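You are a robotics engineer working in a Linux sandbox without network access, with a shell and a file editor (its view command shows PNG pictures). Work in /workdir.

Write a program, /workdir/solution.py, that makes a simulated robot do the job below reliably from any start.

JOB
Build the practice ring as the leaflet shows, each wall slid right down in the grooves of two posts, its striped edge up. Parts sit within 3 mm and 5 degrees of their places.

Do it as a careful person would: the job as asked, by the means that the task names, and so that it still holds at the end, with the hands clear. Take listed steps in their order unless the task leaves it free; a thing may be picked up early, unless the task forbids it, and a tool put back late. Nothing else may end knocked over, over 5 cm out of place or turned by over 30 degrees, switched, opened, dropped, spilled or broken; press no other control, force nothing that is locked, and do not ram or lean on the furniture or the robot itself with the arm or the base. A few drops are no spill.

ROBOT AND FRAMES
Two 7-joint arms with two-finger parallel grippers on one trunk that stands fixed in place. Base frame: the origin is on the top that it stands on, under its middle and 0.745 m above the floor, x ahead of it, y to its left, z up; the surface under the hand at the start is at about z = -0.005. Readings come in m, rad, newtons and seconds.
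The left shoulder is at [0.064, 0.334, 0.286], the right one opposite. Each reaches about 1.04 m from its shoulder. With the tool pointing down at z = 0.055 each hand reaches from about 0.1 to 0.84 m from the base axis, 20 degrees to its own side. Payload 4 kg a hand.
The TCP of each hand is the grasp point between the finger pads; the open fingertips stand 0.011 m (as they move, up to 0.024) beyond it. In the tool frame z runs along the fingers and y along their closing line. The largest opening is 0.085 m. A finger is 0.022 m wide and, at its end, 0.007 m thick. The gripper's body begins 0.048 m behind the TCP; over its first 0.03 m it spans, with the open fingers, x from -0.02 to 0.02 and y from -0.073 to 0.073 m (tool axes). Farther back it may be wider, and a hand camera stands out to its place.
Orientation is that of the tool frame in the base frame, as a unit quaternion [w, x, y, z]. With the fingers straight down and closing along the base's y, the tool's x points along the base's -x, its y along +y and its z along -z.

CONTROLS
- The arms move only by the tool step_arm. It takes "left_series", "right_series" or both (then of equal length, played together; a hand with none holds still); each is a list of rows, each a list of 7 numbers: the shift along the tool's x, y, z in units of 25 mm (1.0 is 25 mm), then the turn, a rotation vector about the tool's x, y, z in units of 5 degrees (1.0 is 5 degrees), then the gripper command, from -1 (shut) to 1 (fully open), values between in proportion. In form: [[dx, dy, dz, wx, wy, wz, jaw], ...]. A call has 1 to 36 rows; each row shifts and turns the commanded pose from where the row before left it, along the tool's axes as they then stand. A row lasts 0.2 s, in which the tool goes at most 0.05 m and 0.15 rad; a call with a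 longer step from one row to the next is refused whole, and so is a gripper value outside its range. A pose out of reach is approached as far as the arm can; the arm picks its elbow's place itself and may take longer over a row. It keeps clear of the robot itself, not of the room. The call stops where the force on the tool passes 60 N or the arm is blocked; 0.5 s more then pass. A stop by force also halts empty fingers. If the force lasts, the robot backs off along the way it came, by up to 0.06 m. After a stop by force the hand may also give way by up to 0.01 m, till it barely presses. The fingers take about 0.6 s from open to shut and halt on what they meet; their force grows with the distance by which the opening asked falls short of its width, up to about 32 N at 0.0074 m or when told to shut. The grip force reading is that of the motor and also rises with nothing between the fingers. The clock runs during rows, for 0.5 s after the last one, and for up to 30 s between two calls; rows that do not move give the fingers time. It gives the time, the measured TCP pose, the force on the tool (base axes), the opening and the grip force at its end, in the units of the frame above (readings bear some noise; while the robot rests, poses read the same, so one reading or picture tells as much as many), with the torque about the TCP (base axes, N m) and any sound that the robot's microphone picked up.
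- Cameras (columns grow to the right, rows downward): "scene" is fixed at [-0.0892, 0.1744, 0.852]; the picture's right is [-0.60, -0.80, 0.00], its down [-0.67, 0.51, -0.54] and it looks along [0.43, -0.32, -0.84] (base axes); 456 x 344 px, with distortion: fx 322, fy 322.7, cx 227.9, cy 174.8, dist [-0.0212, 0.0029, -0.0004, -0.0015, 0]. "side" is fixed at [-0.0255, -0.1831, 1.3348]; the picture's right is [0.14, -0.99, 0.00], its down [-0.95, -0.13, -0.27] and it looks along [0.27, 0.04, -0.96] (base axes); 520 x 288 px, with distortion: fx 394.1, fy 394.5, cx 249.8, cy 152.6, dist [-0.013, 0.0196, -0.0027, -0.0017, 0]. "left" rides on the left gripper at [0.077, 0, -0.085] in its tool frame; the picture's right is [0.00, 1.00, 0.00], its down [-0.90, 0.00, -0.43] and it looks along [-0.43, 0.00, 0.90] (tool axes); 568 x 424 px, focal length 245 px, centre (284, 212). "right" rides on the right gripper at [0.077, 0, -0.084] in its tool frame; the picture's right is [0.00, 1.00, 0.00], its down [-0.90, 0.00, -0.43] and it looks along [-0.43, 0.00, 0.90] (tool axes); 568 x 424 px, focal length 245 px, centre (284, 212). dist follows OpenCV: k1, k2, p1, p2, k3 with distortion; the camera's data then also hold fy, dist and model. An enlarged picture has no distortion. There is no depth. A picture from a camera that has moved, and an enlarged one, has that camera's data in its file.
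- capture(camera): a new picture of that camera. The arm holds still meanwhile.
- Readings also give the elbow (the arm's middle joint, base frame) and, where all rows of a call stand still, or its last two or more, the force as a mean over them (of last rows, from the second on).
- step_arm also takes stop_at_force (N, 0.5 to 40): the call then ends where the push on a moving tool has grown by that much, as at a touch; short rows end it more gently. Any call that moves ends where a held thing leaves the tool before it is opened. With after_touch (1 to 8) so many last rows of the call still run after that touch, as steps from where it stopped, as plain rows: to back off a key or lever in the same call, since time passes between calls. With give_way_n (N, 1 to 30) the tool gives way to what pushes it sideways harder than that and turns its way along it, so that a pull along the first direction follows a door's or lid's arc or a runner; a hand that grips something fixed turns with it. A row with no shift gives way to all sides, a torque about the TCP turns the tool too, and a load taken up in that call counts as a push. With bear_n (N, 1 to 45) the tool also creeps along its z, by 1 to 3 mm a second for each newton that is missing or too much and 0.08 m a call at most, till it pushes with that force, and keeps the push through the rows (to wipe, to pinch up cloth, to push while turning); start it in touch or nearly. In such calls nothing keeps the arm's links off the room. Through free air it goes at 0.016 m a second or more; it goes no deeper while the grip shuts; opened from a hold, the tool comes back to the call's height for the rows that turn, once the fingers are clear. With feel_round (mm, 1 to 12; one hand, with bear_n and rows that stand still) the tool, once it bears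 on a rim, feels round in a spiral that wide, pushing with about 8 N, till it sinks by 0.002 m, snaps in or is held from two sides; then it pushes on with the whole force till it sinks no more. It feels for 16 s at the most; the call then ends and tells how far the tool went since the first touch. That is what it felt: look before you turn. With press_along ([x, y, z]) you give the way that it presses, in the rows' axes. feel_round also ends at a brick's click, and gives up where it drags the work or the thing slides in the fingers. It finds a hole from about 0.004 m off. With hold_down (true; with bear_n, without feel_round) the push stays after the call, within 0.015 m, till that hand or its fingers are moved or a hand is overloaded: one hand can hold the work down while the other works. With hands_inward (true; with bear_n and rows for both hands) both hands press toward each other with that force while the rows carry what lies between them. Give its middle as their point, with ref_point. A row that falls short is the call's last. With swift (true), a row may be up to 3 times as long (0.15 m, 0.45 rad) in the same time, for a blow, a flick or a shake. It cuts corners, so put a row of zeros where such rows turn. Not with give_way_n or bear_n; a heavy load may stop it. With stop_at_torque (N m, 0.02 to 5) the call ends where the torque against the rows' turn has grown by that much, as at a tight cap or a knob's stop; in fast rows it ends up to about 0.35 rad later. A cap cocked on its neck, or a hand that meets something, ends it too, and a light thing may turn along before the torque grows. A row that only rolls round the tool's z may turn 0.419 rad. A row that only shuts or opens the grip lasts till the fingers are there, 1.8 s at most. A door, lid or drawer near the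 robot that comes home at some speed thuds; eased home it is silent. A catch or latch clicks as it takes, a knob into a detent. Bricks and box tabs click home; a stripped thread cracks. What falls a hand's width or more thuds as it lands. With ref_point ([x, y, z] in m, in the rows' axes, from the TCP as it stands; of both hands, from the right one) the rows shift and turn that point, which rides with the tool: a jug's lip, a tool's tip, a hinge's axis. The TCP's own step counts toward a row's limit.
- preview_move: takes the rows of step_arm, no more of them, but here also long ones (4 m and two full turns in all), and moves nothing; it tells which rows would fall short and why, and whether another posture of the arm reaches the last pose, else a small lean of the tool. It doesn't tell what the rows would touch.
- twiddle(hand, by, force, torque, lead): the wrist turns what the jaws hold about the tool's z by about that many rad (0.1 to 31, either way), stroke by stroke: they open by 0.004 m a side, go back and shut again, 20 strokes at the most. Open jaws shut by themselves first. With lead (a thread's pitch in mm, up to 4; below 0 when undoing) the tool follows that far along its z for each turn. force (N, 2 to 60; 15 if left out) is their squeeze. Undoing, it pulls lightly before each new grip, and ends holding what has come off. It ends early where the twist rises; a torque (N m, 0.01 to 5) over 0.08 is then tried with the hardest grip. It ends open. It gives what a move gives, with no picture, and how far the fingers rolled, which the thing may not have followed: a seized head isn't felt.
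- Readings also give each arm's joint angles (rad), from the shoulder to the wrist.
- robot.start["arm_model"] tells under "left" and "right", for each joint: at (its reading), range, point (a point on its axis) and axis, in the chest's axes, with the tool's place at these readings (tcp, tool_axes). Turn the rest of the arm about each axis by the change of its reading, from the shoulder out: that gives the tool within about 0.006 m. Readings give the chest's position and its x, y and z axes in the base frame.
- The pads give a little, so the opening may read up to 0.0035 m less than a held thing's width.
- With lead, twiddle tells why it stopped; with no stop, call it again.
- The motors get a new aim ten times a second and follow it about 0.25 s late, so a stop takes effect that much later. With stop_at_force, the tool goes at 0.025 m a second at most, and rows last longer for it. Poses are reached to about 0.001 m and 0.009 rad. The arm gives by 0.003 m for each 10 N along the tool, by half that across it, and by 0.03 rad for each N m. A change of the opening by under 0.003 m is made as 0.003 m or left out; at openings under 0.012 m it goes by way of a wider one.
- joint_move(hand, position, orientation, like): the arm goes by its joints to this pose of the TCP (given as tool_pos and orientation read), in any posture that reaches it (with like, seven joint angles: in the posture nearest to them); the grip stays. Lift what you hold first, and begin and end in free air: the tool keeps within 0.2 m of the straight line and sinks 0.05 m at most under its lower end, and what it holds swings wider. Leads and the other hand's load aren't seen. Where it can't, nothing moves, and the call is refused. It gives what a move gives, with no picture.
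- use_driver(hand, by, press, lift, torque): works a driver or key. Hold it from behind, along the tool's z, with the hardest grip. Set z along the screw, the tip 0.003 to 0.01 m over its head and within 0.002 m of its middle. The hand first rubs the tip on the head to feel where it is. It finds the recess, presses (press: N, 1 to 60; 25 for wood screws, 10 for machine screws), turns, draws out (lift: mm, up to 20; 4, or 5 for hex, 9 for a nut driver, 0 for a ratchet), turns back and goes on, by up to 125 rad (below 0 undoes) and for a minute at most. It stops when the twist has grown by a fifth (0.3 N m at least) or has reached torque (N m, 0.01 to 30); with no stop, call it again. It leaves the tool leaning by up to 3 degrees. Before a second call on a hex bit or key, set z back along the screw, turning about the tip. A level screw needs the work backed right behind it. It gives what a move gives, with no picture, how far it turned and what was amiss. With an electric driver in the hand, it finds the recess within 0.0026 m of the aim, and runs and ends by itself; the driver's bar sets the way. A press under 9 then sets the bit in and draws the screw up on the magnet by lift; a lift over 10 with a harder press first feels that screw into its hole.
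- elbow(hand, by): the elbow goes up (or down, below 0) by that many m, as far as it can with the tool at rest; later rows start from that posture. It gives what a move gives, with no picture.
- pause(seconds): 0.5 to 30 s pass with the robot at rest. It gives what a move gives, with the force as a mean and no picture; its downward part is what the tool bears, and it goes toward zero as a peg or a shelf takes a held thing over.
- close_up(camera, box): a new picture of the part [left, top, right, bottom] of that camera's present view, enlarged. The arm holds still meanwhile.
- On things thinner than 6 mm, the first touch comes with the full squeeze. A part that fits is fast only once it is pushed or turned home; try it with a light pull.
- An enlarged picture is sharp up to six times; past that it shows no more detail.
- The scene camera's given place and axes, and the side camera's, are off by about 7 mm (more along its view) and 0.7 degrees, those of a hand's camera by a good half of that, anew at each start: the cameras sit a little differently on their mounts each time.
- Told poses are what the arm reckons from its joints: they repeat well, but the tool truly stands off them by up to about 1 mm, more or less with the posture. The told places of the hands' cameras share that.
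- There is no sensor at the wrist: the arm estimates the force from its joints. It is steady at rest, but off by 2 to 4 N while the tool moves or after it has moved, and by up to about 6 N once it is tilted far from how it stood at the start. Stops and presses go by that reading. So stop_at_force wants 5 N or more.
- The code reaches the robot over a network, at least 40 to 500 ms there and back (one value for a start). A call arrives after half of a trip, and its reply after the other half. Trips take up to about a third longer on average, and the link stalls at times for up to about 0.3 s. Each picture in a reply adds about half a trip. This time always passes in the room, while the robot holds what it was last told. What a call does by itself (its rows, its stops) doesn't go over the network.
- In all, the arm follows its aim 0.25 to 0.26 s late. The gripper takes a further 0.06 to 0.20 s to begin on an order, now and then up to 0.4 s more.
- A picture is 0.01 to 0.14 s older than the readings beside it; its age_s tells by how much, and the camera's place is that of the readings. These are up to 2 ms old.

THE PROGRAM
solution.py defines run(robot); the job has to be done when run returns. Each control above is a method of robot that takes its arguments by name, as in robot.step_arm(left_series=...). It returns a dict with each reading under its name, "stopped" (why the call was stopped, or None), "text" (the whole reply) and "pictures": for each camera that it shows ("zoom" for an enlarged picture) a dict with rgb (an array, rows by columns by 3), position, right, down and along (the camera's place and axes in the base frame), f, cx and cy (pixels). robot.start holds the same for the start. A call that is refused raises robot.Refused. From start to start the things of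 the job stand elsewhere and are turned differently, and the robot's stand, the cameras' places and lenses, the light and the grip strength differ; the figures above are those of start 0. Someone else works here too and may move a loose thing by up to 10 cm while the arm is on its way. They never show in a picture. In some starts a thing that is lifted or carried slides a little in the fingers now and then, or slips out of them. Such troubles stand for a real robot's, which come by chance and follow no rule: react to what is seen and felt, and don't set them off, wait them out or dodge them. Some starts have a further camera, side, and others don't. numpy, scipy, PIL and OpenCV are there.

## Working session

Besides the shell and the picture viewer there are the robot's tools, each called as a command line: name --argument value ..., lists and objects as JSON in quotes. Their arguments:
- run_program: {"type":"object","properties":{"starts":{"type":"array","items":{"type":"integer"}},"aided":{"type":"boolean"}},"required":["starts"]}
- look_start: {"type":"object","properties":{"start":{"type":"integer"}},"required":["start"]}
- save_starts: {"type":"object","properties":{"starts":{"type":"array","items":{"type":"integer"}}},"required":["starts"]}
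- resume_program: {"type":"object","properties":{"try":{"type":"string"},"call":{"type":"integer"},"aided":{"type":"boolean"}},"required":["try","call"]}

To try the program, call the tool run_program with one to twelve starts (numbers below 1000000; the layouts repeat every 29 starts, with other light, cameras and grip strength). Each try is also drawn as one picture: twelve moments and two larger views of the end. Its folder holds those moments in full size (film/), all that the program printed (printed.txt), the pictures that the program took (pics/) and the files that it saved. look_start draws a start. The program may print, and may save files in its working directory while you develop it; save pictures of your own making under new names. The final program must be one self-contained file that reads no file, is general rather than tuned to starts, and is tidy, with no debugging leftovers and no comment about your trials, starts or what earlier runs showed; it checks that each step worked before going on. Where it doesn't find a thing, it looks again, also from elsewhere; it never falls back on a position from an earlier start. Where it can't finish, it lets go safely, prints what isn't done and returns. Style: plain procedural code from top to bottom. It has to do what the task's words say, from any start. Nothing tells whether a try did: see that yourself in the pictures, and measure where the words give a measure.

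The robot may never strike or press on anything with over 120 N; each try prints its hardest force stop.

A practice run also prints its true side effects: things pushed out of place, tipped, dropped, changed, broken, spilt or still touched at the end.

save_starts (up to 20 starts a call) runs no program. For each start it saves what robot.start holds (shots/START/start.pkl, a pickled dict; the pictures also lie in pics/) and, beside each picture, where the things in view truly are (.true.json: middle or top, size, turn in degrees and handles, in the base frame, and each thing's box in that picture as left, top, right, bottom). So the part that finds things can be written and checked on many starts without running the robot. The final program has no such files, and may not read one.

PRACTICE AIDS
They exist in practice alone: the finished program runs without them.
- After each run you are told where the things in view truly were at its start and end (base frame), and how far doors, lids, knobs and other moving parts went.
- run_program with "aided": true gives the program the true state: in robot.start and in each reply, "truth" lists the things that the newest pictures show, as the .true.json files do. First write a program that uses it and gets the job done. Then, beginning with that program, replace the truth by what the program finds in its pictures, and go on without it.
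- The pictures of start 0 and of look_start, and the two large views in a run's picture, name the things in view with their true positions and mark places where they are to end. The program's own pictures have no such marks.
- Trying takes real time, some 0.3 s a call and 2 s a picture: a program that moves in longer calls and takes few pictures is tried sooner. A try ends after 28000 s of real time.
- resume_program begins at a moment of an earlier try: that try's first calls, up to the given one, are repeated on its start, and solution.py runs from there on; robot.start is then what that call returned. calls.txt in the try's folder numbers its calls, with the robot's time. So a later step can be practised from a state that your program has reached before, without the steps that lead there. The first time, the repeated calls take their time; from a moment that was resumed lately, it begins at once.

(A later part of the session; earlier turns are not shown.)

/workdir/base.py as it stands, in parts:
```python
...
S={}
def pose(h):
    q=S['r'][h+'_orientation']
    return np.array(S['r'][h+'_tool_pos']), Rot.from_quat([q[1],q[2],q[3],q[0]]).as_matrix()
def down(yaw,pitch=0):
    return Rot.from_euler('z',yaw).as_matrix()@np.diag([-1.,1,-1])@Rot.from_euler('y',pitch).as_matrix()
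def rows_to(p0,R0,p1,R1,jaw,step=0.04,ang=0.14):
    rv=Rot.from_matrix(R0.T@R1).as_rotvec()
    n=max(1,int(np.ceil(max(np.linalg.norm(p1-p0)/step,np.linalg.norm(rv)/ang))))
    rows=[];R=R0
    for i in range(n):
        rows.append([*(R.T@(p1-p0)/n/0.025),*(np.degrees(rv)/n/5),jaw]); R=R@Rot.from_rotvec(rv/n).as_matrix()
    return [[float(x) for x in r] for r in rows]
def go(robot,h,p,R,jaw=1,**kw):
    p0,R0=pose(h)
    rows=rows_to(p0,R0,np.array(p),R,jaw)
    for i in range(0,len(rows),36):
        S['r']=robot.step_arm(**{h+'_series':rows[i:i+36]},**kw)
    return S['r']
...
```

```bash
cd /workdir; cat > mont.py <<'E'
import sys,cv2,numpy as np
# usage: mont.py out cols [rot] files...
out,cols=sys.argv[1],int(sys.argv[2]); fs=sys.argv[3:]
rot=fs[0]=='rot'
if rot: fs=fs[1:]
sc=1
if fs[0].startswith('x'): sc=float(fs[0][1:]); fs=fs[1:]
ims=[]
for f in fs:
    im=cv2.resize(cv2.imread(f),(int(568*sc),int(424*sc)),interpolation=cv2.INTER_AREA)
    if rot: im=im[::-1,::-1].copy()
    cv2.putText(im,f.split('/')[-1][:-4],(3,14),0,0.5,(0,255,0),1); ims.append(im)
while len(ims)%cols: ims.append(np.zeros_like(ims[0]))
cv2.imwrite(out,np.vstack([np.hstack(ims[i:i+cols]) for i in range(0,len(ims),cols)]))
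E
cd runs/004_start9; ls pics/*.png | tr '\n' ' '; python3 ../../mont.py ../../v/a.png 3 rot pics/00[3-8]_zoom.png; python3 ../../mont.py ../../v/b.png 3 $(ls pics/0[1-3]*zoom.png | head -9); python3 ../../mont.py ../../v/c.png 3 pics/013_left.png $(ls pics/*.png | tail -5); grep -o "{'stopped.\{400\}" printed.txt; grep -E "left_tool_pos|head" printed.txt
```

```text
pics/000_left.png pics/000_right.png pics/000_scene.png pics/000_side.png pics/002_left.png pics/003_zoom.png pics/004_zoom.png pics/005_zoom.png pics/006_zoom.png pics/007_zoom.png pics/008_zoom.png pics/011_left.png pics/012_zoom.png pics/014_left.png pics/015_zoom.png pics/017_left.png pics/018_zoom.png pics/021_left.png pics/022_zoom.png pics/024_left.png pics/025_zoom.png pics/027_left.png pics/028_zoom.png pics/031_left.png pics/032_zoom.png pics/034_left.png pics/035_zoom.png pics/037_left.png pics/038_zoom.png pics/042_right.png pics/043_zoom.png pics/045_right.png pics/046_zoom.png pics/048_zoom.png {'stopped': None, 'text': 'right hand would fall short: row 1, 2, 3 (row 1: joint 6, 7 at its end (1 is at the shoulder); short by 0.001 m and 0.681 rad; no clear posture reaches the last pose from here)', 'right hand would fall short': 'row 1, 2, 3 (row 1: joint 6, 7 at its end (1 is at the shoulder); short by 0.001 m and 0.681 rad; no clear posture reaches the last pose from here)', 'truth': [{'name': 'p
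{'stopped': None, 'text': 'every row is in reach', 'every row is in reach': '', 'truth': [{'name': 'practice ring board', 'centre': [0.338, 0.021, 0.013], 'size': [0.25, 0.25, 0.04], 'yaw': -89.0, 'tilt': 0, 'foot_top_z': [-0.007, 0.033]}, {'name': 'corner post', 'centre': [0.248, 0.22, 0.03], 'size': [0.02, 0.02, 0.074], 'yaw': 170.0, 'tilt': 0, 'foot_top_z': [-0.007, 0.067]}, {'name': 'ring wall', 'centr
left_tool_pos: [0.4511, 0.2187, 0.1288]
head pan, tilt: [0.016, 1.141]
left_tool_pos: [0.2787, 0.2196, 0.1309]
head pan, tilt: [0.016, 1.141]
left_tool_pos: [0.2656, 0.2818, 0.1299]
head pan, tilt: [0.016, 1.141]
left_tool_pos: [0.1978, 0.1421, 0.1292]
head pan, tilt: [0.016, 1.141]
left_tool_pos: [0.3682, 0.0209, 0.13]
head pan, tilt: [0.016, 1.141]
left_tool_pos: [0.3512, 0.1993, 0.2997]
head pan, tilt: [0.016, 1.141][ WARN:0@0.007] global loadsave.cpp:275 findDecoder imread_('pics/013_left.png'): can't open/read file: check file path/integrity
Traceback (most recent call last):
  File "/workdir/runs/004_start9/../../mont.py", line 10, in <module>
    im=cv2.resize(cv2.imread(f),(int(568*sc),int(424*sc)),interpolation=cv2.INTER_AREA)
cv2.error: OpenCV(4.12.0) /io/opencv/modules/imgproc/src/resize.cpp:4208: error: (-215:Assertion failed) !ssize.empty() in function 'resize'
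```

View /workdir/v/a.png

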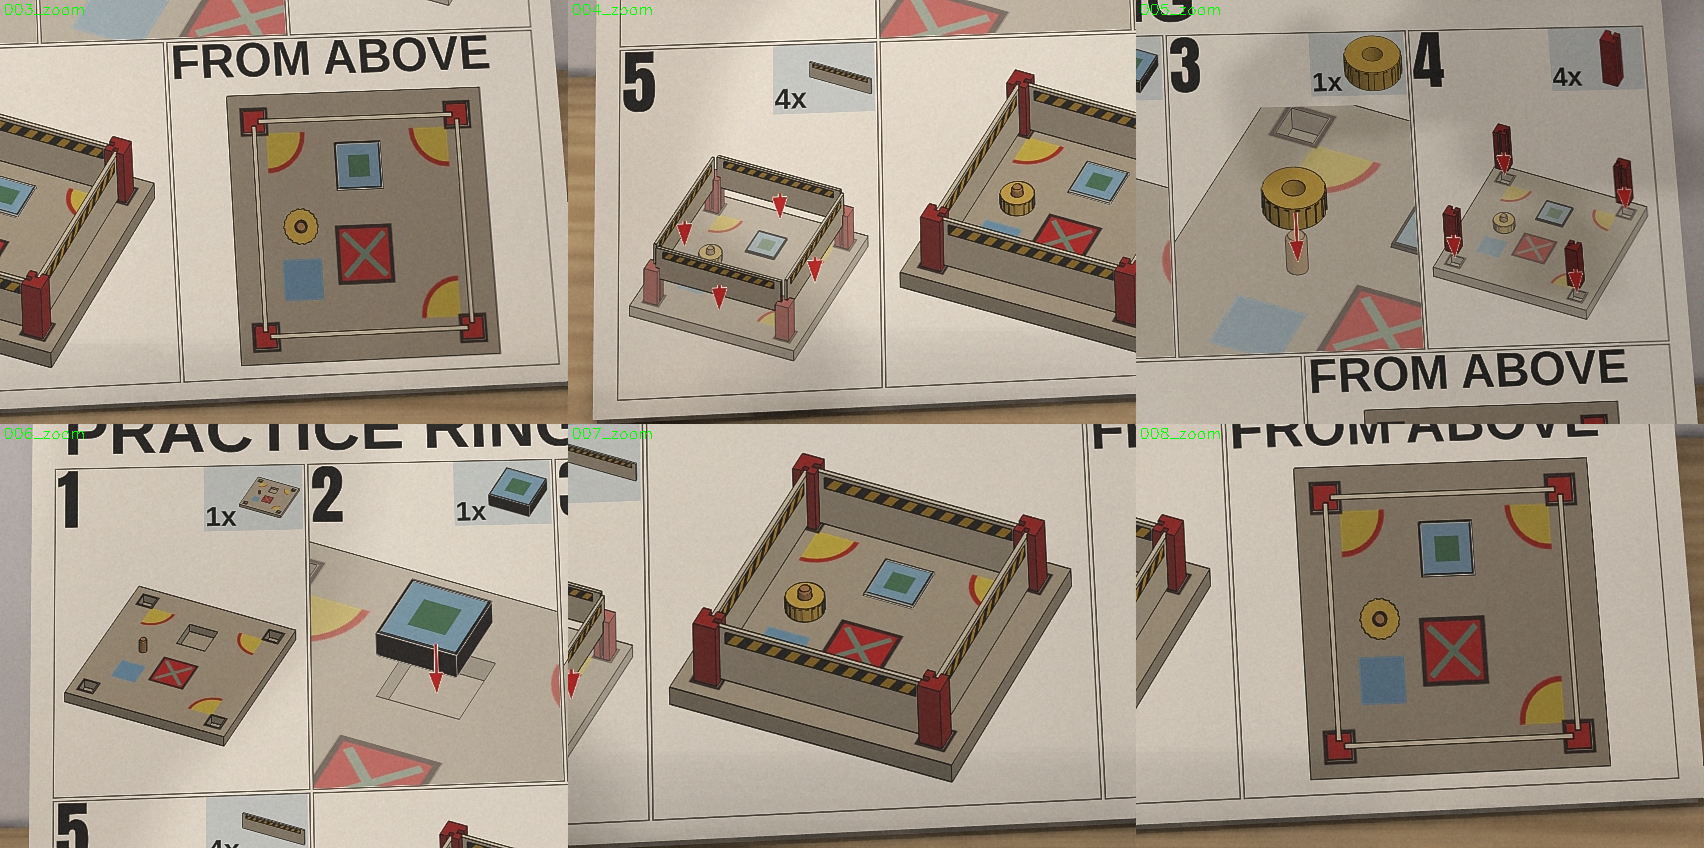

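View /workdir/v/b.png

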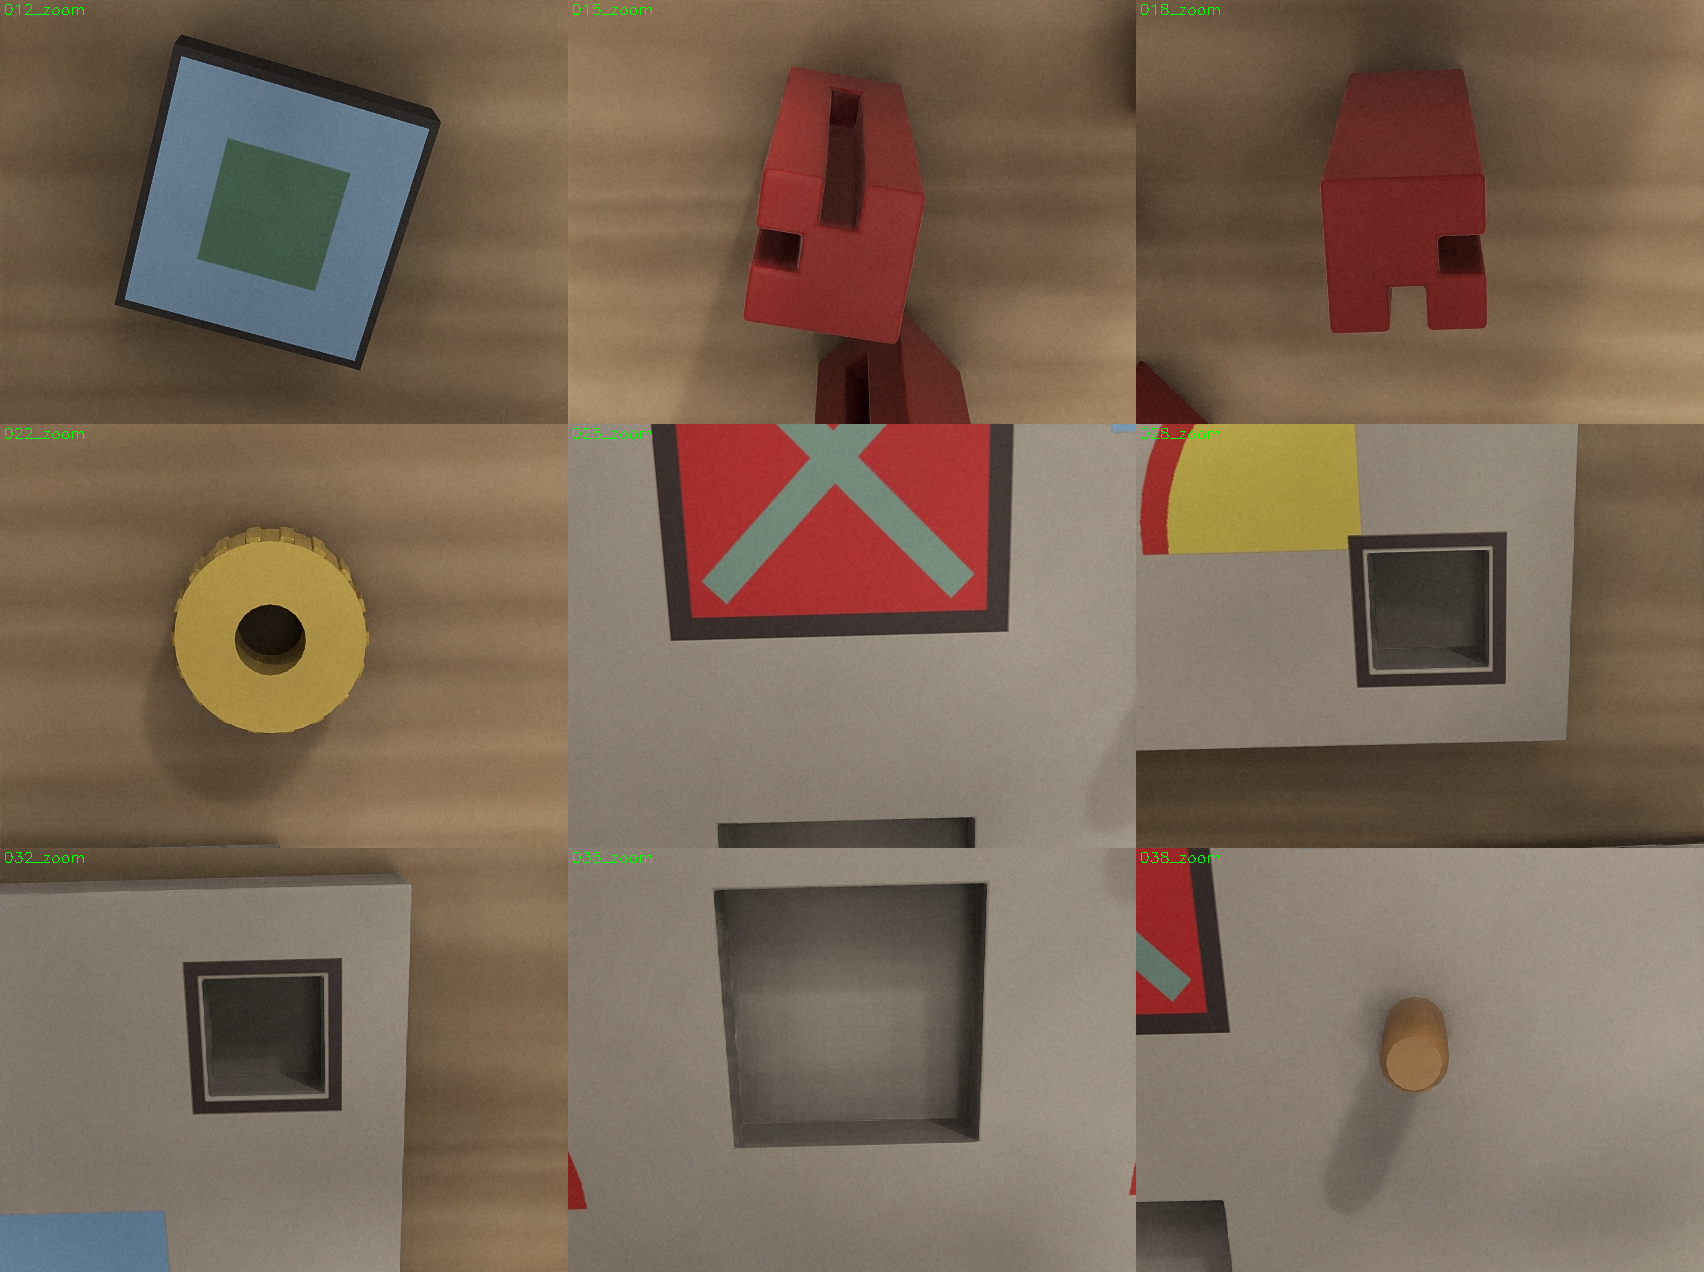

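View /workdir/v/c.png

```text
The path /workdir/v/c.png does not exist. Please provide a valid path.
```

```bash
cd /workdir/runs/004_start9; python3 ../../mont.py ../../v/c.png 3 pics/024_left.png $(ls pics/*.png | tail -5); cat pics/024_left.json pics/025_zoom.json; cat calls.txt | tr '\n' ';'
```

```text
{"position": [0.2907, 0.0209, 0.2159], "right": [0.0002, 1.0, 0.0039], "down": [0.9031, -0.0019, 0.4296], "along": [0.4296, 0.0034, -0.9031], "f": 245.3, "cx": 284.0, "cy": 212.0, "age_s": 0.045}{"position": [0.2907, 0.0209, 0.2159], "right": [0.0001, 1.0, 0.0038], "down": [0.903, -0.0018, 0.4296], "along": [0.4296, 0.0034, -0.903], "f": 1233.0, "cx": 291.5, "cy": 483.4, "age_s": 0.045}1 2.1 s step_arm;2 2.1 s capture;3 2.2 s close_up;4 2.3 s close_up;5 2.4 s close_up;6 2.5 s close_up;7 2.6 s close_up;8 2.7 s close_up;9 5.7 s step_arm;10 5.8 s capture;11 5.9 s close_up;12 8.2 s step_arm;13 8.3 s capture;14 8.4 s close_up;15 9.4 s step_arm;16 9.4 s capture;17 9.5 s close_up;18 11.1 s step_arm;19 11.1 s capture;20 11.2 s close_up;21 13.8 s step_arm;22 13.8 s capture;23 13.9 s close_up;24 15.3 s step_arm;25 15.4 s capture;26 15.5 s close_up;27 18.0 s step_arm;28 18.1 s capture;29 18.2 s close_up;30 19.9 s step_arm;31 20.0 s capture;32 20.1 s close_up;33 21.3 s step_arm;34 21.3 s capture;35 21.4 s close_up;36 23.2 s step_arm;37 25.2 s step_arm;38 25.2 s capture;39 25.3 s close_up;40 28.1 s step_arm;41 28.2 s capture;42 28.3 s close_up;43 28.4 s close_up;44 28.4 s preview_move;45 28.5 s preview_move;
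```

View /workdir/v/c.png

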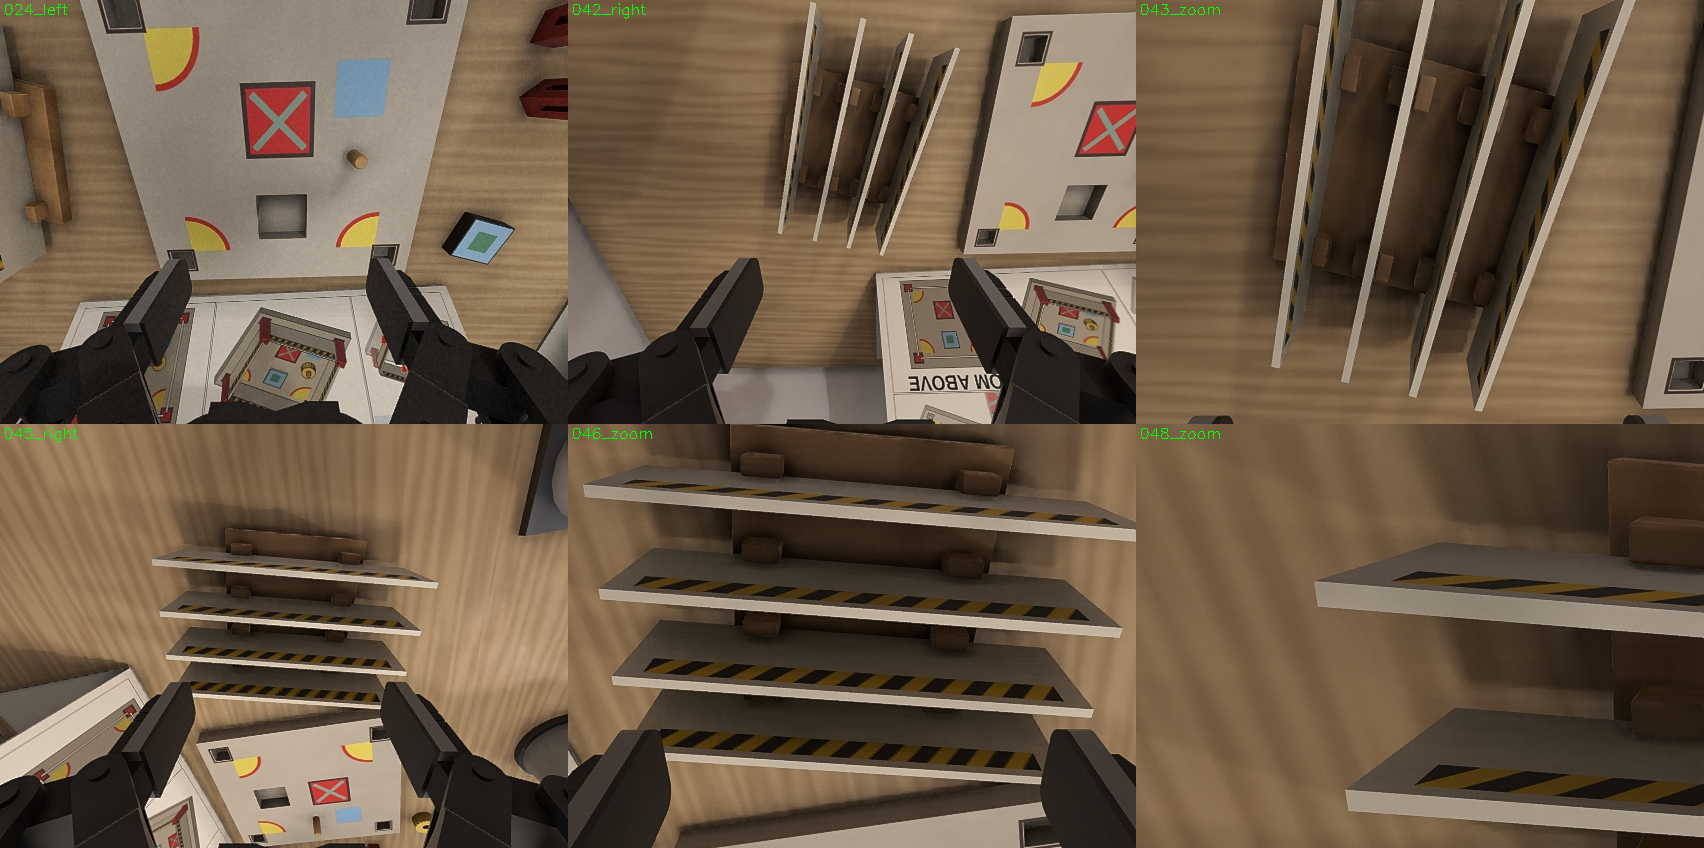

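```bash
cd /workdir; cat base.py > solution.py; cat >> solution.py <<'E'
def run(robot):
    S['r']=robot.start
    h='left'
    go(robot,h,[0.36,0.02,0.15],down(0))
    p0,R0=pose(h)
    def rep(tag):
        p,R=pose(h)
        print(tag,np.round(R0.T@(p-p0)*1000,1),np.round(np.degrees(Rot.from_matrix(R0.T@R).as_rotvec()),2),S['r'][h+'_wrist_force'],S['r']['time'])
    c=np.zeros(6)
    def st(d,n=1,**kw):
        d=np.array(d,float); c[:]+=d
        S['r']=robot.step_arm(left_series=[[*(d[:3]/25/n),*(d[3:]/5/n),1]]*n,**kw); rep(str(np.round(c,2)))
    st([0]*6);st([0]*6);st([0]*6,5)
    for ax in (0,1,2,5):
        for s in (1,1,1,1,1,-1,-1,-1,-1,-1):
            d=[0]*6; d[ax]=s*(0.3 if ax<3 else 0.2); st(d)
    for i in range(2):
        st([0,0,20,0,0,0],4);st([0,0,-20,0,0,0],4)
    st([0,0,20,0,0,0],4,stop_at_force=6);st([0,0,20,0,0,0],4,stop_at_force=6);st([0,0,-40,0,0,0],4)
    st([40,0,0,0,0,0],2);st([-40,0,0,0,0,0],2);st([0,40,0,0,0,0],2);st([0,-40,0,0,0,0],2);st([0,0,0,0,0,10],2);st([0,0,0,0,0,-10],2)
    for yaw,pitch,z in [(0,0,0.2),(0,20,0.2),(-90,0,0.2),(-90,15,0.16),(60,0,0.2),(120,0,0.2),(180,10,0.2)]:
        R=down(np.radians(yaw),np.radians(pitch))
        cam=R@np.array([0.077,0,-0.085]); al=R@np.array([-0.1,0,1.0])
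        P=np.array([0.338,0.021,0.009])-al/np.linalg.norm(al)*(z+0.08)-cam
        r=go(robot,h,P,R)
        robot.capture(camera=h)
        robot.close_up(camera=h,box=[130,10,438,240])
    print('.'*1500)
E
```

```text
(no output)
```

run_program --starts '[9]'

```text
start 9: the program ran to its end; ended at 67 s after 78 calls; force stops 0; side effects: none; picture: runs/005_start9/film.png
truly, at the start (base frame, m): practice ring board middle [0.338, 0.021, 0.013], turned -89.0 degrees; corner post middle [0.248, 0.22, 0.03], turned 170.0 degrees; ring wall middle [0.338, -0.191, 0.033], turned -14.0 degrees; corner post middle [0.094, 0.085, 0.03], turned -54.0 degrees; ring wall middle [0.33, -0.226, 0.033], turned -14.0 degrees; corner post middle [0.294, 0.229, 0.03], turned -139.0 degrees; ring wall middle [0.321, -0.261, 0.033], turned -14.0 degrees; corner post middle [0.236, 0.282, 0.03], turned 2.0 degrees; ring wall middle [0.312, -0.296, 0.033], turned -14.0 degrees; pit lid middle [0.422, 0.218, 0.001], turned -16.0 degrees; small yellow tyre middle [0.168, 0.142, 0.0], turned 30.0 degrees; leaflet middle [0.593, 0.002, 0.126], turned -87.0 degrees; wall holder middle [0.325, -0.243, 0.006], turned -104.0 degrees
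truly, at the end (base frame, m): practice ring board middle [0.338, 0.021, 0.013], turned -89.0 degrees; corner post middle [0.248, 0.22, 0.03], turned 170.0 degrees; ring wall middle [0.338, -0.191, 0.033], turned -14.0 degrees; corner post middle [0.094, 0.085, 0.03], turned -54.0 degrees; ring wall middle [0.33, -0.226, 0.033], turned -14.0 degrees; corner post middle [0.294, 0.229, 0.03], turned -139.0 degrees; ring wall middle [0.321, -0.261, 0.033], turned -14.0 degrees; corner post middle [0.236, 0.282, 0.03], turned 2.0 degrees; ring wall middle [0.312, -0.296, 0.033], turned -14.0 degrees; pit lid middle [0.422, 0.218, 0.001], turned -16.0 degrees; small yellow tyre middle [0.168, 0.142, 0.0], turned 30.0 degrees; wall holder middle [0.325, -0.243, 0.006], turned -104.0 degrees; leaflet middle [0.593, 0.002, 0.126], turned -87.0 degrees; blue gear middle [0.234, 0.399, 0.001], turned -49.0 degrees; white gear middle [0.314, 0.401, 0.001], turned -89.0 degrees
2.0] 36.7
[-0. -0.  0.  0.  0.  0.] [-0.4  0.3 -0.8] [ 0.11  0.11 -0.  ] [-0.2, -0.1, 0.9] 38.0
[-0. -0. 20.  0.  0.  0.] [-0.2 -0.1 20. ] [0.   0.23 0.  ] [0.5, 0.8, 2.1] 39.4
[-0. -0.  0.  0.  0.  0.] [-0.7  0.2  0. ] [ 0.11  0.11 -0.  ] [0.5, -0.4, 0.0] 40.8
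[-0. -0. 20.  0.  0.  0.] [-0.  -0.1 20.4] [0.   0.23 0.  ] [-0.6, -1.3, 0.6] 42.1
[-0. -0. 40.  0.  0.  0.] [ 0.4  0.6 40.1] [0.   0.23 0.  ] [0.3, -1.0, 0.4] 43.5
[-0. -0.  0.  0.  0.  0.] [-0.7  0.  -0.4] [ 0.11  0.11 -0.  ] [-0.4, 0.6, 0.7] 44.8
[40. -0.  0.  0.  0.  0.] [39.5 -0.1 -0.7] [0.   0.11 0.  ] [0.8, -0.6, -0.6] 45.8
[ 0. -0.  0.  0.  0.  0.] [-0.8  0.4  0.1] [0.   0.34 0.  ] [-0.2, -0.7, 1.1] 46.7
[ 0. 40.  0.  0.  0.  0.] [ 0.2 39.9 -0.2] [ 0.11  0.23 -0.  ] [-0.2, 1.4, 1.0] 47.7
[0. 0. 0. 0. 0. 0.] [ 0.2 -0.5  0.3] [-0.11  0.23  0.  ] [1.2, -0.5, 0.3] 48.6
[ 0.  0.  0.  0.  0. 10.] [-0.4  0.2 -0.2] [0.02 0.11 9.98] [0.9, 0.1, 1.2] 49.6
[0. 0. 0. 0. 0. 0.] [-0.3  0.2  0.2] [0.   0.23 0.  ] [1.2, -0.2, 1.1] 50.6
............................................................................................................................................................................................................................................................................................................................................................................................................................................................................................................................................................................................................................................................................................................................................................................................................................................................................................................................................................................................................................................................................................................................................................................................................................................................................................................................................................................................................................................................................................................................................................
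```

```bash
cd /workdir; grep -v '\.\.\.\.' runs/005*/printed.txt | tr -s ' '
```

```text
[0. 0. 0. 0. 0. 0.] [-0.5 0.3 -0.4] [0. 0.23 0. ] [-0.7, -0.9, -0.9] 2.7
[0. 0. 0. 0. 0. 0.] [-0.5 0.3 -0.4] [0. 0.23 0. ] [-0.8, -1.0, -0.9] 3.5
[0. 0. 0. 0. 0. 0.] [-0.5 0.3 -0.4] [0. 0.23 0. ] [-0.6, -0.9, -0.8] 5.0
[0.3 0. 0. 0. 0. 0. ] [-0.5 0.3 -0.4] [0. 0.23 0. ] [-0.7, -1.0, -0.8] 5.8
[0.6 0. 0. 0. 0. 0. ] [ 0.5 0.2 -0.4] [0. 0.23 0. ] [-0.3, -1.0, -0.8] 6.5
[0.9 0. 0. 0. 0. 0. ] [ 0.4 0.3 -0.4] [0. 0.23 0. ] [-0.3, -1.0, -0.8] 7.3
[1.2 0. 0. 0. 0. 0. ] [ 0.5 0.3 -0.4] [0. 0.23 0. ] [-0.2, -1.0, -0.8] 8.1
[1.5 0. 0. 0. 0. 0. ] [ 1.3 0.1 -0.4] [0. 0.23 0. ] [-0.5, -0.6, -0.4] 8.8
[1.2 0. 0. 0. 0. 0. ] [ 0.5 0.3 -0.6] [0. 0.23 0. ] [0.0, -0.2, -0.6] 9.6
[0.9 0. 0. 0. 0. 0. ] [ 0.6 0.3 -0.4] [0. 0.23 0. ] [-0.1, -0.1, -0.6] 10.3
[0.6 0. 0. 0. 0. 0. ] [ 0.5 0.3 -0.5] [0. 0.23 0. ] [-0.1, -0.2, -0.5] 11.1
[0.3 0. 0. 0. 0. 0. ] [ 0.5 0.2 -0.5] [0. 0.23 0. ] [-0.2, -0.3, -0.5] 11.8
[-0. 0. 0. 0. 0. 0.] [-0.7 0.2 -0.4] [0. 0.23 0. ] [0.6, -0.4, -0.1] 12.6
[-0. 0.3 0. 0. 0. 0. ] [-0.6 0.2 -0.3] [0. 0.23 0. ] [0.6, -0.3, -0.1] 13.4
[-0. 0.6 0. 0. 0. 0. ] [-0.6 0.2 -0.4] [0. 0.23 0. ] [0.6, -0.2, -0.2] 14.1
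[-0. 0.9 0. 0. 0. 0. ] [-0.6 1.2 -0.5] [0. 0.23 0. ] [0.7, -0.5, -0.3] 14.9
[-0. 1.2 0. 0. 0. 0. ] [-0.5 1.1 -0.5] [0. 0.23 0. ] [0.7, -0.6, -0.2] 15.6
[-0. 1.5 0. 0. 0. 0. ] [-0.5 1.2 -0.5] [0. 0.23 0. ] [0.6, -0.5, -0.2] 16.4
[-0. 1.2 0. 0. 0. 0. ] [-0.5 1.2 -0.5] [0. 0.23 0. ] [0.7, -0.5, -0.2] 17.1
[-0. 0.9 0. 0. 0. 0. ] [-0.5 1.2 -0.5] [0. 0.23 0. ] [0.6, -0.5, -0.2] 17.9
[-0. 0.6 0. 0. 0. 0. ] [-0.4 0.3 -0.4] [0. 0.23 0. ] [0.6, -0.4, -0.2] 18.7
[-0. 0.3 0. 0. 0. 0. ] [-0.4 0.3 -0.3] [0. 0.23 0. ] [0.6, -0.4, -0.1] 19.4
[-0. -0. 0. 0. 0. 0.] [-0.5 0.2 -0.4] [0. 0.23 0. ] [0.6, -0.4, -0.2] 20.2
[-0. -0. 0.3 0. 0. 0. ] [-0.5 0.2 -0.4] [0. 0.23 0. ] [0.6, -0.4, -0.2] 20.9
[-0. -0. 0.6 0. 0. 0. ] [-0.6 0.2 0.8] [0. 0.23 0. ] [0.8, -0.5, 0.0] 21.7
[-0. -0. 0.9 0. 0. 0. ] [-0.5 0. 0.7] [0. 0.23 0. ] [0.3, -0.3, 0.0] 22.4
[-0. -0. 1.2 0. 0. 0. ] [-0.4 -0.1 0.7] [0. 0.23 0. ] [0.3, -0.4, 0.0] 23.2
[-0. -0. 1.5 0. 0. 0. ] [-0.2 -0.1 1.7] [0. 0.23 0. ] [0.1, -0.1, -0.1] 23.9
[-0. -0. 1.2 0. 0. 0. ] [-0.2 0.1 0.8] [0. 0.23 0. ] [0.1, -0.5, -0.2] 24.7
[-0. -0. 0.9 0. 0. 0. ] [-0.2 0.2 0.9] [0. 0.23 0. ] [0.1, -0.6, -0.1] 25.5
[-0. -0. 0.6 0. 0. 0. ] [-0.2 0.2 0.9] [0. 0.23 0. ] [0.0, -0.5, -0.3] 26.2
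[-0. -0. 0.3 0. 0. 0. ] [-0.3 -0.2 -0.2] [0. 0.23 0. ] [0.1, -0.5, 0.0] 27.0
[-0. -0. -0. 0. 0. 0.] [-0.3 -0.1 -0.1] [0. 0.23 0. ] [0.0, -0.5, 0.1] 27.8
[-0. -0. -0. 0. 0. 0.2] [-0.3 -0.2 -0.1] [0. 0.23 0. ] [0.1, -0.4, 0.1] 28.5
[-0. -0. -0. 0. 0. 0.4] [-0.4 -0.1 -0.1] [0. 0.23 0.46] [0.1, -0.4, 0.2] 29.3
[-0. -0. -0. 0. 0. 0.6] [-0.3 -0.2 0. ] [0. 0.23 0.46] [0.2, -0.3, 0.2] 30.0
[-0. -0. -0. 0. 0. 0.8] [-0.3 -0.2 -0.1] [0. 0.23 0.46] [0.1, -0.3, 0.3] 30.8
[-0. -0. -0. 0. 0. 1.] [-0.3 -0.1 0. ] [0. 0.23 1.03] [0.0, -0.6, 0.0] 31.5
[-0. -0. -0. 0. 0. 0.8] [-0.3 -0.2 0. ] [0. 0.23 1.03] [-0.1, -0.4, -0.1] 32.3
[-0. -0. -0. 0. 0. 0.6] [-0.2 -0.2 0. ] [0. 0.23 0.57] [0.1, -0.4, 0.3] 33.0
[-0. -0. -0. 0. 0. 0.4] [-0.3 -0.2 0. ] [0. 0.23 0.57] [0.1, -0.4, 0.3] 33.8
[-0. -0. -0. 0. 0. 0.2] [-0.3 -0.2 0. ] [0. 0.23 0.57] [0.2, -0.2, 0.2] 34.6
[-0. -0. -0. 0. 0. 0.] [-0.2 -0.2 0. ] [0. 0.23 0. ] [-0.1, -0.3, 0.4] 35.3
[-0. -0. 20. 0. 0. 0.] [-0.3 0.1 20.4] [0. 0.23 0. ] [0.8, -0.1, 2.0] 36.7
[-0. -0. 0. 0. 0. 0.] [-0.4 0.3 -0.8] [ 0.11 0.11 -0. ] [-0.2, -0.1, 0.9] 38.0
[-0. -0. 20. 0. 0. 0.] [-0.2 -0.1 20. ] [0. 0.23 0. ] [0.5, 0.8, 2.1] 39.4
[-0. -0. 0. 0. 0. 0.] [-0.7 0.2 0. ] [ 0.11 0.11 -0. ] [0.5, -0.4, 0.0] 40.8
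[-0. -0. 20. 0. 0. 0.] [-0. -0.1 20.4] [0. 0.23 0. ] [-0.6, -1.3, 0.6] 42.1
[-0. -0. 40. 0. 0. 0.] [ 0.4 0.6 40.1] [0. 0.23 0. ] [0.3, -1.0, 0.4] 43.5
[-0. -0. 0. 0. 0. 0.] [-0.7 0. -0.4] [ 0.11 0.11 -0. ] [-0.4, 0.6, 0.7] 44.8
[40. -0. 0. 0. 0. 0.] [39.5 -0.1 -0.7] [0. 0.11 0. ] [0.8, -0.6, -0.6] 45.8
[ 0. -0. 0. 0. 0. 0.] [-0.8 0.4 0.1] [0. 0.34 0. ] [-0.2, -0.7, 1.1] 46.7
[ 0. 40. 0. 0. 0. 0.] [ 0.2 39.9 -0.2] [ 0.11 0.23 -0. ] [-0.2, 1.4, 1.0] 47.7
[0. 0. 0. 0. 0. 0.] [ 0.2 -0.5 0.3] [-0.11 0.23 0. ] [1.2, -0.5, 0.3] 48.6
[ 0. 0. 0. 0. 0. 10.] [-0.4 0.2 -0.2] [0.02 0.11 9.98] [0.9, 0.1, 1.2] 49.6
[0. 0. 0. 0. 0. 0.] [-0.3 0.2 0.2] [0. 0.23 0. ] [1.2, -0.2, 1.1] 50.6
```

```bash
cd /workdir; cat base.py > solution.py; cat >> solution.py <<'E'
def run(robot):
    S['r']=robot.start
    h='left'
    L=[]
    pc,Rc=pose(h)
    C=[pc,Rc]
    def send(rows,pic=False,**kw):
        for r in rows:
            C[0]=C[0]+C[1]@np.array(r[:3])*0.025; C[1]=C[1]@Rot.from_rotvec(np.radians(np.array(r[3:6])*5)).as_matrix()
        S['r']=robot.step_arm(left_series=rows,**kw)
        P=None
        if pic:
            P=robot.capture(camera=h)['pictures'][h]; P.pop('rgb')
        L.append((C[0].copy(),C[1].copy(),pose(h),P,S['r']['left_joint angles']))
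    send(rows_to(C[0],C[1],np.array([0.36,0.02,0.15]),down(np.radians(-30)),1))
    def st(d,n=1,**kw):
        d=np.array(d,float)
        send([[*(d[:3]/25/n),*(d[3:]/5/n),1]]*n,**kw)
    st([0]*6,pic=True)
    for ax in (0,1):
        for s in [1]*12+[-1]*12:
            d=[0]*6; d[ax]=s*0.25; st(d)
    for ax in (3,4,5):
        for s in [1]*8+[-1]*8:
            d=[0]*6; d[ax]=s*0.15; st(d,pic=True)
    rng=np.random.default_rng(0)
    for i in range(14):
        send(rows_to(C[0],C[1],np.array([0.33,0.02,0.15])+rng.uniform(-0.05,0.05,3),down(np.radians(rng.uniform(-30,30))),1),pic=True)
        st([0]*6,2,pic=True)
    pickle.dump(L,open('L.pkl','wb'))
E
```

```text
(no output)
```

run_program --starts '[9]'

```text
start 9: the program ran to its end; ended at 114 s after 203 calls; force stops 0; side effects: none; picture: runs/006_start9/film.png
truly, at the start (base frame, m): practice ring board middle [0.338, 0.021, 0.013], turned -89.0 degrees; corner post middle [0.248, 0.22, 0.03], turned 170.0 degrees; ring wall middle [0.338, -0.191, 0.033], turned -14.0 degrees; corner post middle [0.094, 0.085, 0.03], turned -54.0 degrees; ring wall middle [0.33, -0.226, 0.033], turned -14.0 degrees; corner post middle [0.294, 0.229, 0.03], turned -139.0 degrees; ring wall middle [0.321, -0.261, 0.033], turned -14.0 degrees; corner post middle [0.236, 0.282, 0.03], turned 2.0 degrees; ring wall middle [0.312, -0.296, 0.033], turned -14.0 degrees; pit lid middle [0.422, 0.218, 0.001], turned -16.0 degrees; small yellow tyre middle [0.168, 0.142, 0.0], turned 30.0 degrees; leaflet middle [0.593, 0.002, 0.126], turned -87.0 degrees; wall holder middle [0.325, -0.243, 0.006], turned -104.0 degrees
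truly, at the end (base frame, m): practice ring board middle [0.338, 0.021, 0.013], turned -89.0 degrees; corner post middle [0.248, 0.22, 0.03], turned 170.0 degrees; ring wall middle [0.338, -0.191, 0.033], turned -14.0 degrees; corner post middle [0.094, 0.085, 0.03], turned -54.0 degrees; ring wall middle [0.33, -0.226, 0.033], turned -14.0 degrees; corner post middle [0.294, 0.229, 0.03], turned -139.0 degrees; ring wall middle [0.321, -0.261, 0.033], turned -14.0 degrees; corner post middle [0.236, 0.282, 0.03], turned 2.0 degrees; ring wall middle [0.312, -0.296, 0.033], turned -14.0 degrees; pit lid middle [0.422, 0.218, 0.001], turned -16.0 degrees; small yellow tyre middle [0.168, 0.142, 0.0], turned 30.0 degrees; leaflet middle [0.593, 0.002, 0.126], turned -87.0 degrees; wall holder middle [0.325, -0.243, 0.006], turned -104.0 degrees; white gear middle [0.314, 0.401, 0.001], turned -89.0 degrees
```

```bash
cd /workdir; python3 -c "
import pickle,glob,numpy as np
from base import *
np.set_printoptions(suppress=True,linewidth=200)
L=pickle.load(open(glob.glob('runs/006*/L.pkl')[0],'rb'))
def toolR(P):
    Rc=np.array([P['right'],P['down'],P['along']]).T
    a=np.arctan2(0.4287,0.9034)
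    M=np.array([[0,1,0],[-np.cos(a),0,-np.sin(a)],[-np.sin(a),0,np.cos(a)]]).T
    return Rc@M.T
f=lambda v,n=1:' '.join(f'{x:.{n}f}' for x in v)
for i,(pc,Rc,(p,R),P,j) in enumerate(L):
    if 14<i<26 or 38<i<50: continue
    e=lambda R:np.degrees(Rot.from_matrix(R@np.diag([-1,1,-1.])).as_euler('ZYX'))
    print(i,f(pc*1000,2),'|',f(p*1000),*(['|',f(e(Rc),2),'|',f(e(toolR(P)),2)] if P else []))
"
```

```text
0 360.00 20.00 150.00 | 359.5 19.8 149.4
1 360.00 20.00 150.00 | 360.1 19.8 149.9 | -30.00 0.00 0.00 | -29.76 -0.00 0.11
2 359.78 20.12 150.00 | 360.1 19.9 149.9
3 359.57 20.25 150.00 | 360.1 19.9 149.9
4 359.35 20.37 150.00 | 360.1 19.8 149.9
5 359.13 20.50 150.00 | 359.1 19.9 149.4
6 358.92 20.62 150.00 | 359.1 19.8 149.5
7 358.70 20.75 150.00 | 359.1 19.8 149.5
8 358.48 20.87 150.00 | 359.1 19.8 149.5
9 358.27 21.00 150.00 | 359.1 20.9 149.7
10 358.05 21.12 150.00 | 359.1 20.9 149.7
11 357.83 21.25 150.00 | 358.0 20.8 149.6
12 357.62 21.37 150.00 | 358.1 20.9 149.7
13 357.40 21.50 150.00 | 358.1 20.9 149.6
14 357.62 21.37 150.00 | 358.1 20.9 149.6
26 360.12 20.22 150.00 | 360.1 20.1 149.7
27 360.25 20.43 150.00 | 360.1 20.1 149.7
28 360.37 20.65 150.00 | 360.1 20.1 149.7
29 360.50 20.87 150.00 | 360.1 20.1 149.7
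30 360.62 21.08 150.00 | 360.1 20.1 149.7
31 360.75 21.30 150.00 | 360.9 21.1 149.4
32 360.87 21.52 150.00 | 360.9 21.0 149.4
33 361.00 21.73 150.00 | 360.9 21.0 149.4
34 361.12 21.95 150.00 | 360.9 21.0 149.4
35 361.25 22.17 150.00 | 360.9 21.0 149.5
36 361.37 22.38 150.00 | 361.2 21.8 149.4
37 361.50 22.60 150.00 | 361.2 21.8 149.6
38 361.37 22.38 150.00 | 361.2 21.8 149.5
50 360.00 20.00 150.00 | 360.5 19.7 149.3 | -30.00 0.00 -0.15 | -29.76 0.01 0.12
51 360.00 20.00 150.00 | 360.0 19.6 149.9 | -30.00 0.00 -0.30 | -29.77 -0.26 -0.31
52 360.00 20.00 150.00 | 360.1 19.6 150.1 | -30.00 0.00 -0.45 | -29.75 -0.24 -0.30
53 360.00 20.00 150.00 | 360.1 19.6 150.1 | -30.00 0.00 -0.60 | -29.75 -0.23 -0.30
54 360.00 20.00 150.00 | 360.0 19.9 150.0 | -30.00 0.00 -0.75 | -29.81 -0.12 -0.80
55 360.00 20.00 150.00 | 360.3 19.7 150.2 | -30.00 0.00 -0.90 | -29.81 -0.16 -0.77
56 360.00 20.00 150.00 | 360.3 19.7 150.2 | -30.00 0.00 -1.05 | -29.80 -0.17 -0.77
57 360.00 20.00 150.00 | 360.4 19.7 150.2 | -30.00 0.00 -1.20 | -29.80 -0.17 -0.77
58 360.00 20.00 150.00 | 360.4 19.7 150.2 | -30.00 0.00 -1.05 | -29.80 -0.17 -0.77
59 360.00 20.00 150.00 | 360.3 19.7 150.2 | -30.00 0.00 -0.90 | -29.80 -0.17 -0.77
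60 360.00 20.00 150.00 | 360.3 19.7 150.2 | -30.00 0.00 -0.75 | -29.80 -0.17 -0.77
61 360.00 20.00 150.00 | 360.3 19.7 150.2 | -30.00 0.00 -0.60 | -29.80 -0.17 -0.77
62 360.00 20.00 150.00 | 360.3 19.9 150.2 | -30.00 0.00 -0.45 | -29.82 0.10 -0.31
63 360.00 20.00 150.00 | 360.3 19.6 150.1 | -30.00 0.00 -0.30 | -29.82 0.10 -0.33
64 360.00 20.00 150.00 | 360.3 19.6 150.2 | -30.00 0.00 -0.15 | -29.82 0.09 -0.33
65 360.00 20.00 150.00 | 360.3 19.6 150.2 | -30.00 0.00 0.00 | -29.82 0.09 -0.33
66 360.00 20.00 150.00 | 360.3 19.6 150.2 | -30.00 0.15 -0.00 | -29.82 0.09 -0.33
67 360.00 20.00 150.00 | 360.5 19.4 150.2 | -30.00 0.30 0.00 | -29.80 0.33 0.10
68 360.00 20.00 150.00 | 360.3 19.5 150.1 | -30.00 0.45 0.00 | -29.81 0.36 0.10
69 360.00 20.00 150.00 | 360.4 19.5 150.2 | -30.00 0.60 -0.00 | -29.80 0.35 0.10
70 360.00 20.00 150.00 | 360.4 19.5 150.2 | -30.00 0.75 0.00 | -29.80 0.35 0.10
71 360.00 20.00 150.00 | 360.5 19.4 150.3 | -30.00 0.90 0.00 | -29.82 0.77 -0.17
72 360.00 20.00 150.00 | 360.4 19.5 150.1 | -30.00 1.05 0.00 | -29.82 0.79 -0.16
73 360.00 20.00 150.00 | 360.5 19.6 150.3 | -30.00 1.20 0.00 | -29.79 1.03 0.28
74 360.00 20.00 150.00 | 360.5 19.4 150.1 | -30.00 1.05 0.00 | -29.80 1.03 0.26
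75 360.00 20.00 150.00 | 360.5 19.4 150.2 | -30.00 0.90 0.00 | -29.80 1.02 0.26
76 360.00 20.00 150.00 | 360.4 19.4 150.0 | -30.00 0.75 0.00 | -29.84 0.77 -0.17
77 360.00 20.00 150.00 | 360.5 19.5 150.2 | -30.00 0.60 -0.00 | -29.83 0.77 -0.16
78 360.00 20.00 150.00 | 360.3 19.6 150.0 | -30.00 0.45 0.00 | -29.81 0.32 0.08
79 360.00 20.00 150.00 | 360.3 19.7 149.9 | -30.00 0.30 0.00 | -29.82 0.31 0.08
80 360.00 20.00 150.00 | 360.3 19.7 149.9 | -30.00 0.15 0.00 | -29.82 0.32 0.08
81 360.00 20.00 150.00 | 360.3 19.7 149.9 | -30.00 0.00 0.00 | -29.82 0.32 0.08
82 360.00 20.00 150.00 | 360.5 20.4 149.3 | -30.15 0.00 0.00 | -30.17 -0.15 -0.16
83 360.00 20.00 150.00 | 359.8 19.5 149.3 | -30.30 0.00 0.00 | -30.25 -0.12 0.03
84 360.00 20.00 150.00 | 359.8 19.5 149.3 | -30.45 0.00 0.00 | -30.24 -0.13 0.03
85 360.00 20.00 150.00 | 359.9 19.5 149.3 | -30.60 0.00 0.00 | -30.75 -0.13 0.03
86 360.00 20.00 150.00 | 359.8 19.5 149.2 | -30.75 0.00 0.00 | -30.74 -0.13 0.04
87 360.00 20.00 150.00 | 359.8 19.5 149.3 | -30.90 0.00 0.00 | -30.74 -0.13 0.04
88 360.00 20.00 150.00 | 359.8 19.4 149.4 | -31.05 0.00 0.00 | -31.24 -0.13 0.03
89 360.00 20.00 150.00 | 359.8 19.5 149.2 | -31.20 0.00 0.00 | -31.25 -0.11 0.04
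90 360.00 20.00 150.00 | 359.8 19.5 149.3 | -31.05 0.00 0.00 | -31.24 -0.12 0.04
91 360.00 20.00 150.00 | 359.8 19.4 149.2 | -30.90 0.00 0.00 | -30.76 -0.09 0.03
92 360.00 20.00 150.00 | 359.8 19.5 149.3 | -30.75 0.00 0.00 | -30.76 -0.10 0.03
93 360.00 20.00 150.00 | 359.8 19.5 149.2 | -30.60 0.00 0.00 | -30.76 -0.10 0.03
94 360.00 20.00 150.00 | 359.8 19.5 149.2 | -30.45 0.00 0.00 | -30.76 -0.10 0.03
95 360.00 20.00 150.00 | 359.8 19.4 149.2 | -30.30 0.00 0.00 | -30.23 -0.11 0.04
96 360.00 20.00 150.00 | 359.8 19.5 149.2 | -30.15 0.00 0.00 | -30.24 -0.12 0.04
97 360.00 20.00 150.00 | 359.8 19.5 149.2 | -30.00 0.00 0.00 | -30.24 -0.12 0.04
98 343.70 -3.02 104.10 | 343.5 -3.3 103.6 | -29.01 0.00 0.00 | -29.24 0.01 -0.03
99 343.70 -3.02 104.10 | 343.7 -3.1 104.1 | -29.01 0.00 0.00 | -29.22 -0.04 -0.09
100 361.33 61.28 160.66 | 362.1 61.2 160.4 | 13.77 0.00 0.00 | 14.11 -0.14 0.21
101 361.33 61.28 160.66 | 361.7 60.9 159.9 | 13.77 0.00 0.00 | 13.91 -0.13 0.29
102 334.36 63.51 181.59 | 334.4 63.0 181.2 | -29.84 0.00 0.00 | -29.72 -0.15 0.06
103 334.36 63.51 181.59 | 334.3 63.0 180.8 | -29.84 0.00 0.00 | -29.66 -0.10 0.06
104 365.74 -26.64 172.97 | 365.5 -27.5 172.1 | -19.46 0.00 0.00 | -19.57 0.32 0.17
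105 365.74 -26.64 172.97 | 365.3 -27.0 172.4 | -19.46 0.00 0.00 | -19.63 0.13 0.03
106 366.32 24.15 129.97 | 366.1 23.8 129.5 | -4.64 0.00 0.00 | -4.66 -0.30 0.17
107 366.32 24.15 129.97 | 366.1 23.9 129.5 | -4.64 0.00 0.00 | -4.79 -0.27 0.24
108 282.83 -17.57 167.06 | 282.7 -18.2 166.8 | 8.83 0.00 0.00 | 9.00 0.07 0.11
109 282.83 -17.57 167.06 | 283.0 -18.0 166.4 | 8.83 0.00 0.00 | 8.96 0.12 0.13
110 341.54 8.37 199.72 | 342.4 7.9 200.0 | 28.85 0.00 0.00 | 28.68 -0.04 -0.01
111 341.54 8.37 199.72 | 341.9 7.7 199.6 | 28.85 0.00 0.00 | 28.61 -0.07 0.02
112 348.55 35.05 168.84 | 349.2 34.8 167.8 | -6.66 0.00 0.00 | -6.56 -0.05 -0.06
113 348.55 35.05 168.84 | 348.7 34.7 168.0 | -6.66 0.00 0.00 | -6.62 -0.08 -0.06
114 293.51 42.15 152.54 | 293.4 41.4 152.1 | -11.39 0.00 0.00 | -11.37 -0.10 0.01
115 293.51 42.15 152.54 | 293.8 41.4 151.9 | -11.39 0.00 0.00 | -11.32 0.04 0.01
116 328.58 58.95 193.40 | 329.0 58.9 192.7 | -8.53 0.00 0.00 | -8.75 -0.03 -0.07
117 328.58 58.95 193.40 | 328.6 58.8 192.4 | -8.53 0.00 0.00 | -8.77 -0.03 -0.03
118 337.15 2.19 159.43 | 337.0 1.3 158.4 | -9.73 0.00 0.00 | -9.67 0.05 0.05
119 337.15 2.19 159.43 | 337.1 1.6 158.9 | -9.73 0.00 0.00 | -9.65 0.01 -0.01
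120 319.16 59.03 122.72 | 319.3 58.8 122.5 | 7.39 0.00 0.00 | 7.50 0.05 0.12
121 319.16 59.03 122.72 | 319.3 58.6 122.4 | 7.39 0.00 0.00 | 7.37 0.08 0.22
122 288.40 53.26 178.71 | 288.6 53.2 178.1 | -15.64 0.00 0.00 | -15.57 -0.03 -0.09
123 288.40 53.26 178.71 | 288.5 53.3 178.2 | -15.64 0.00 0.00 | -15.62 -0.14 -0.10
124 367.65 -24.14 133.61 | 368.2 -24.8 132.8 | -20.98 0.00 0.00 | -20.98 0.23 0.07
125 367.65 -24.14 133.61 | 367.8 -24.6 133.2 | -20.98 0.00 0.00 | -20.93 0.02 0.00
```

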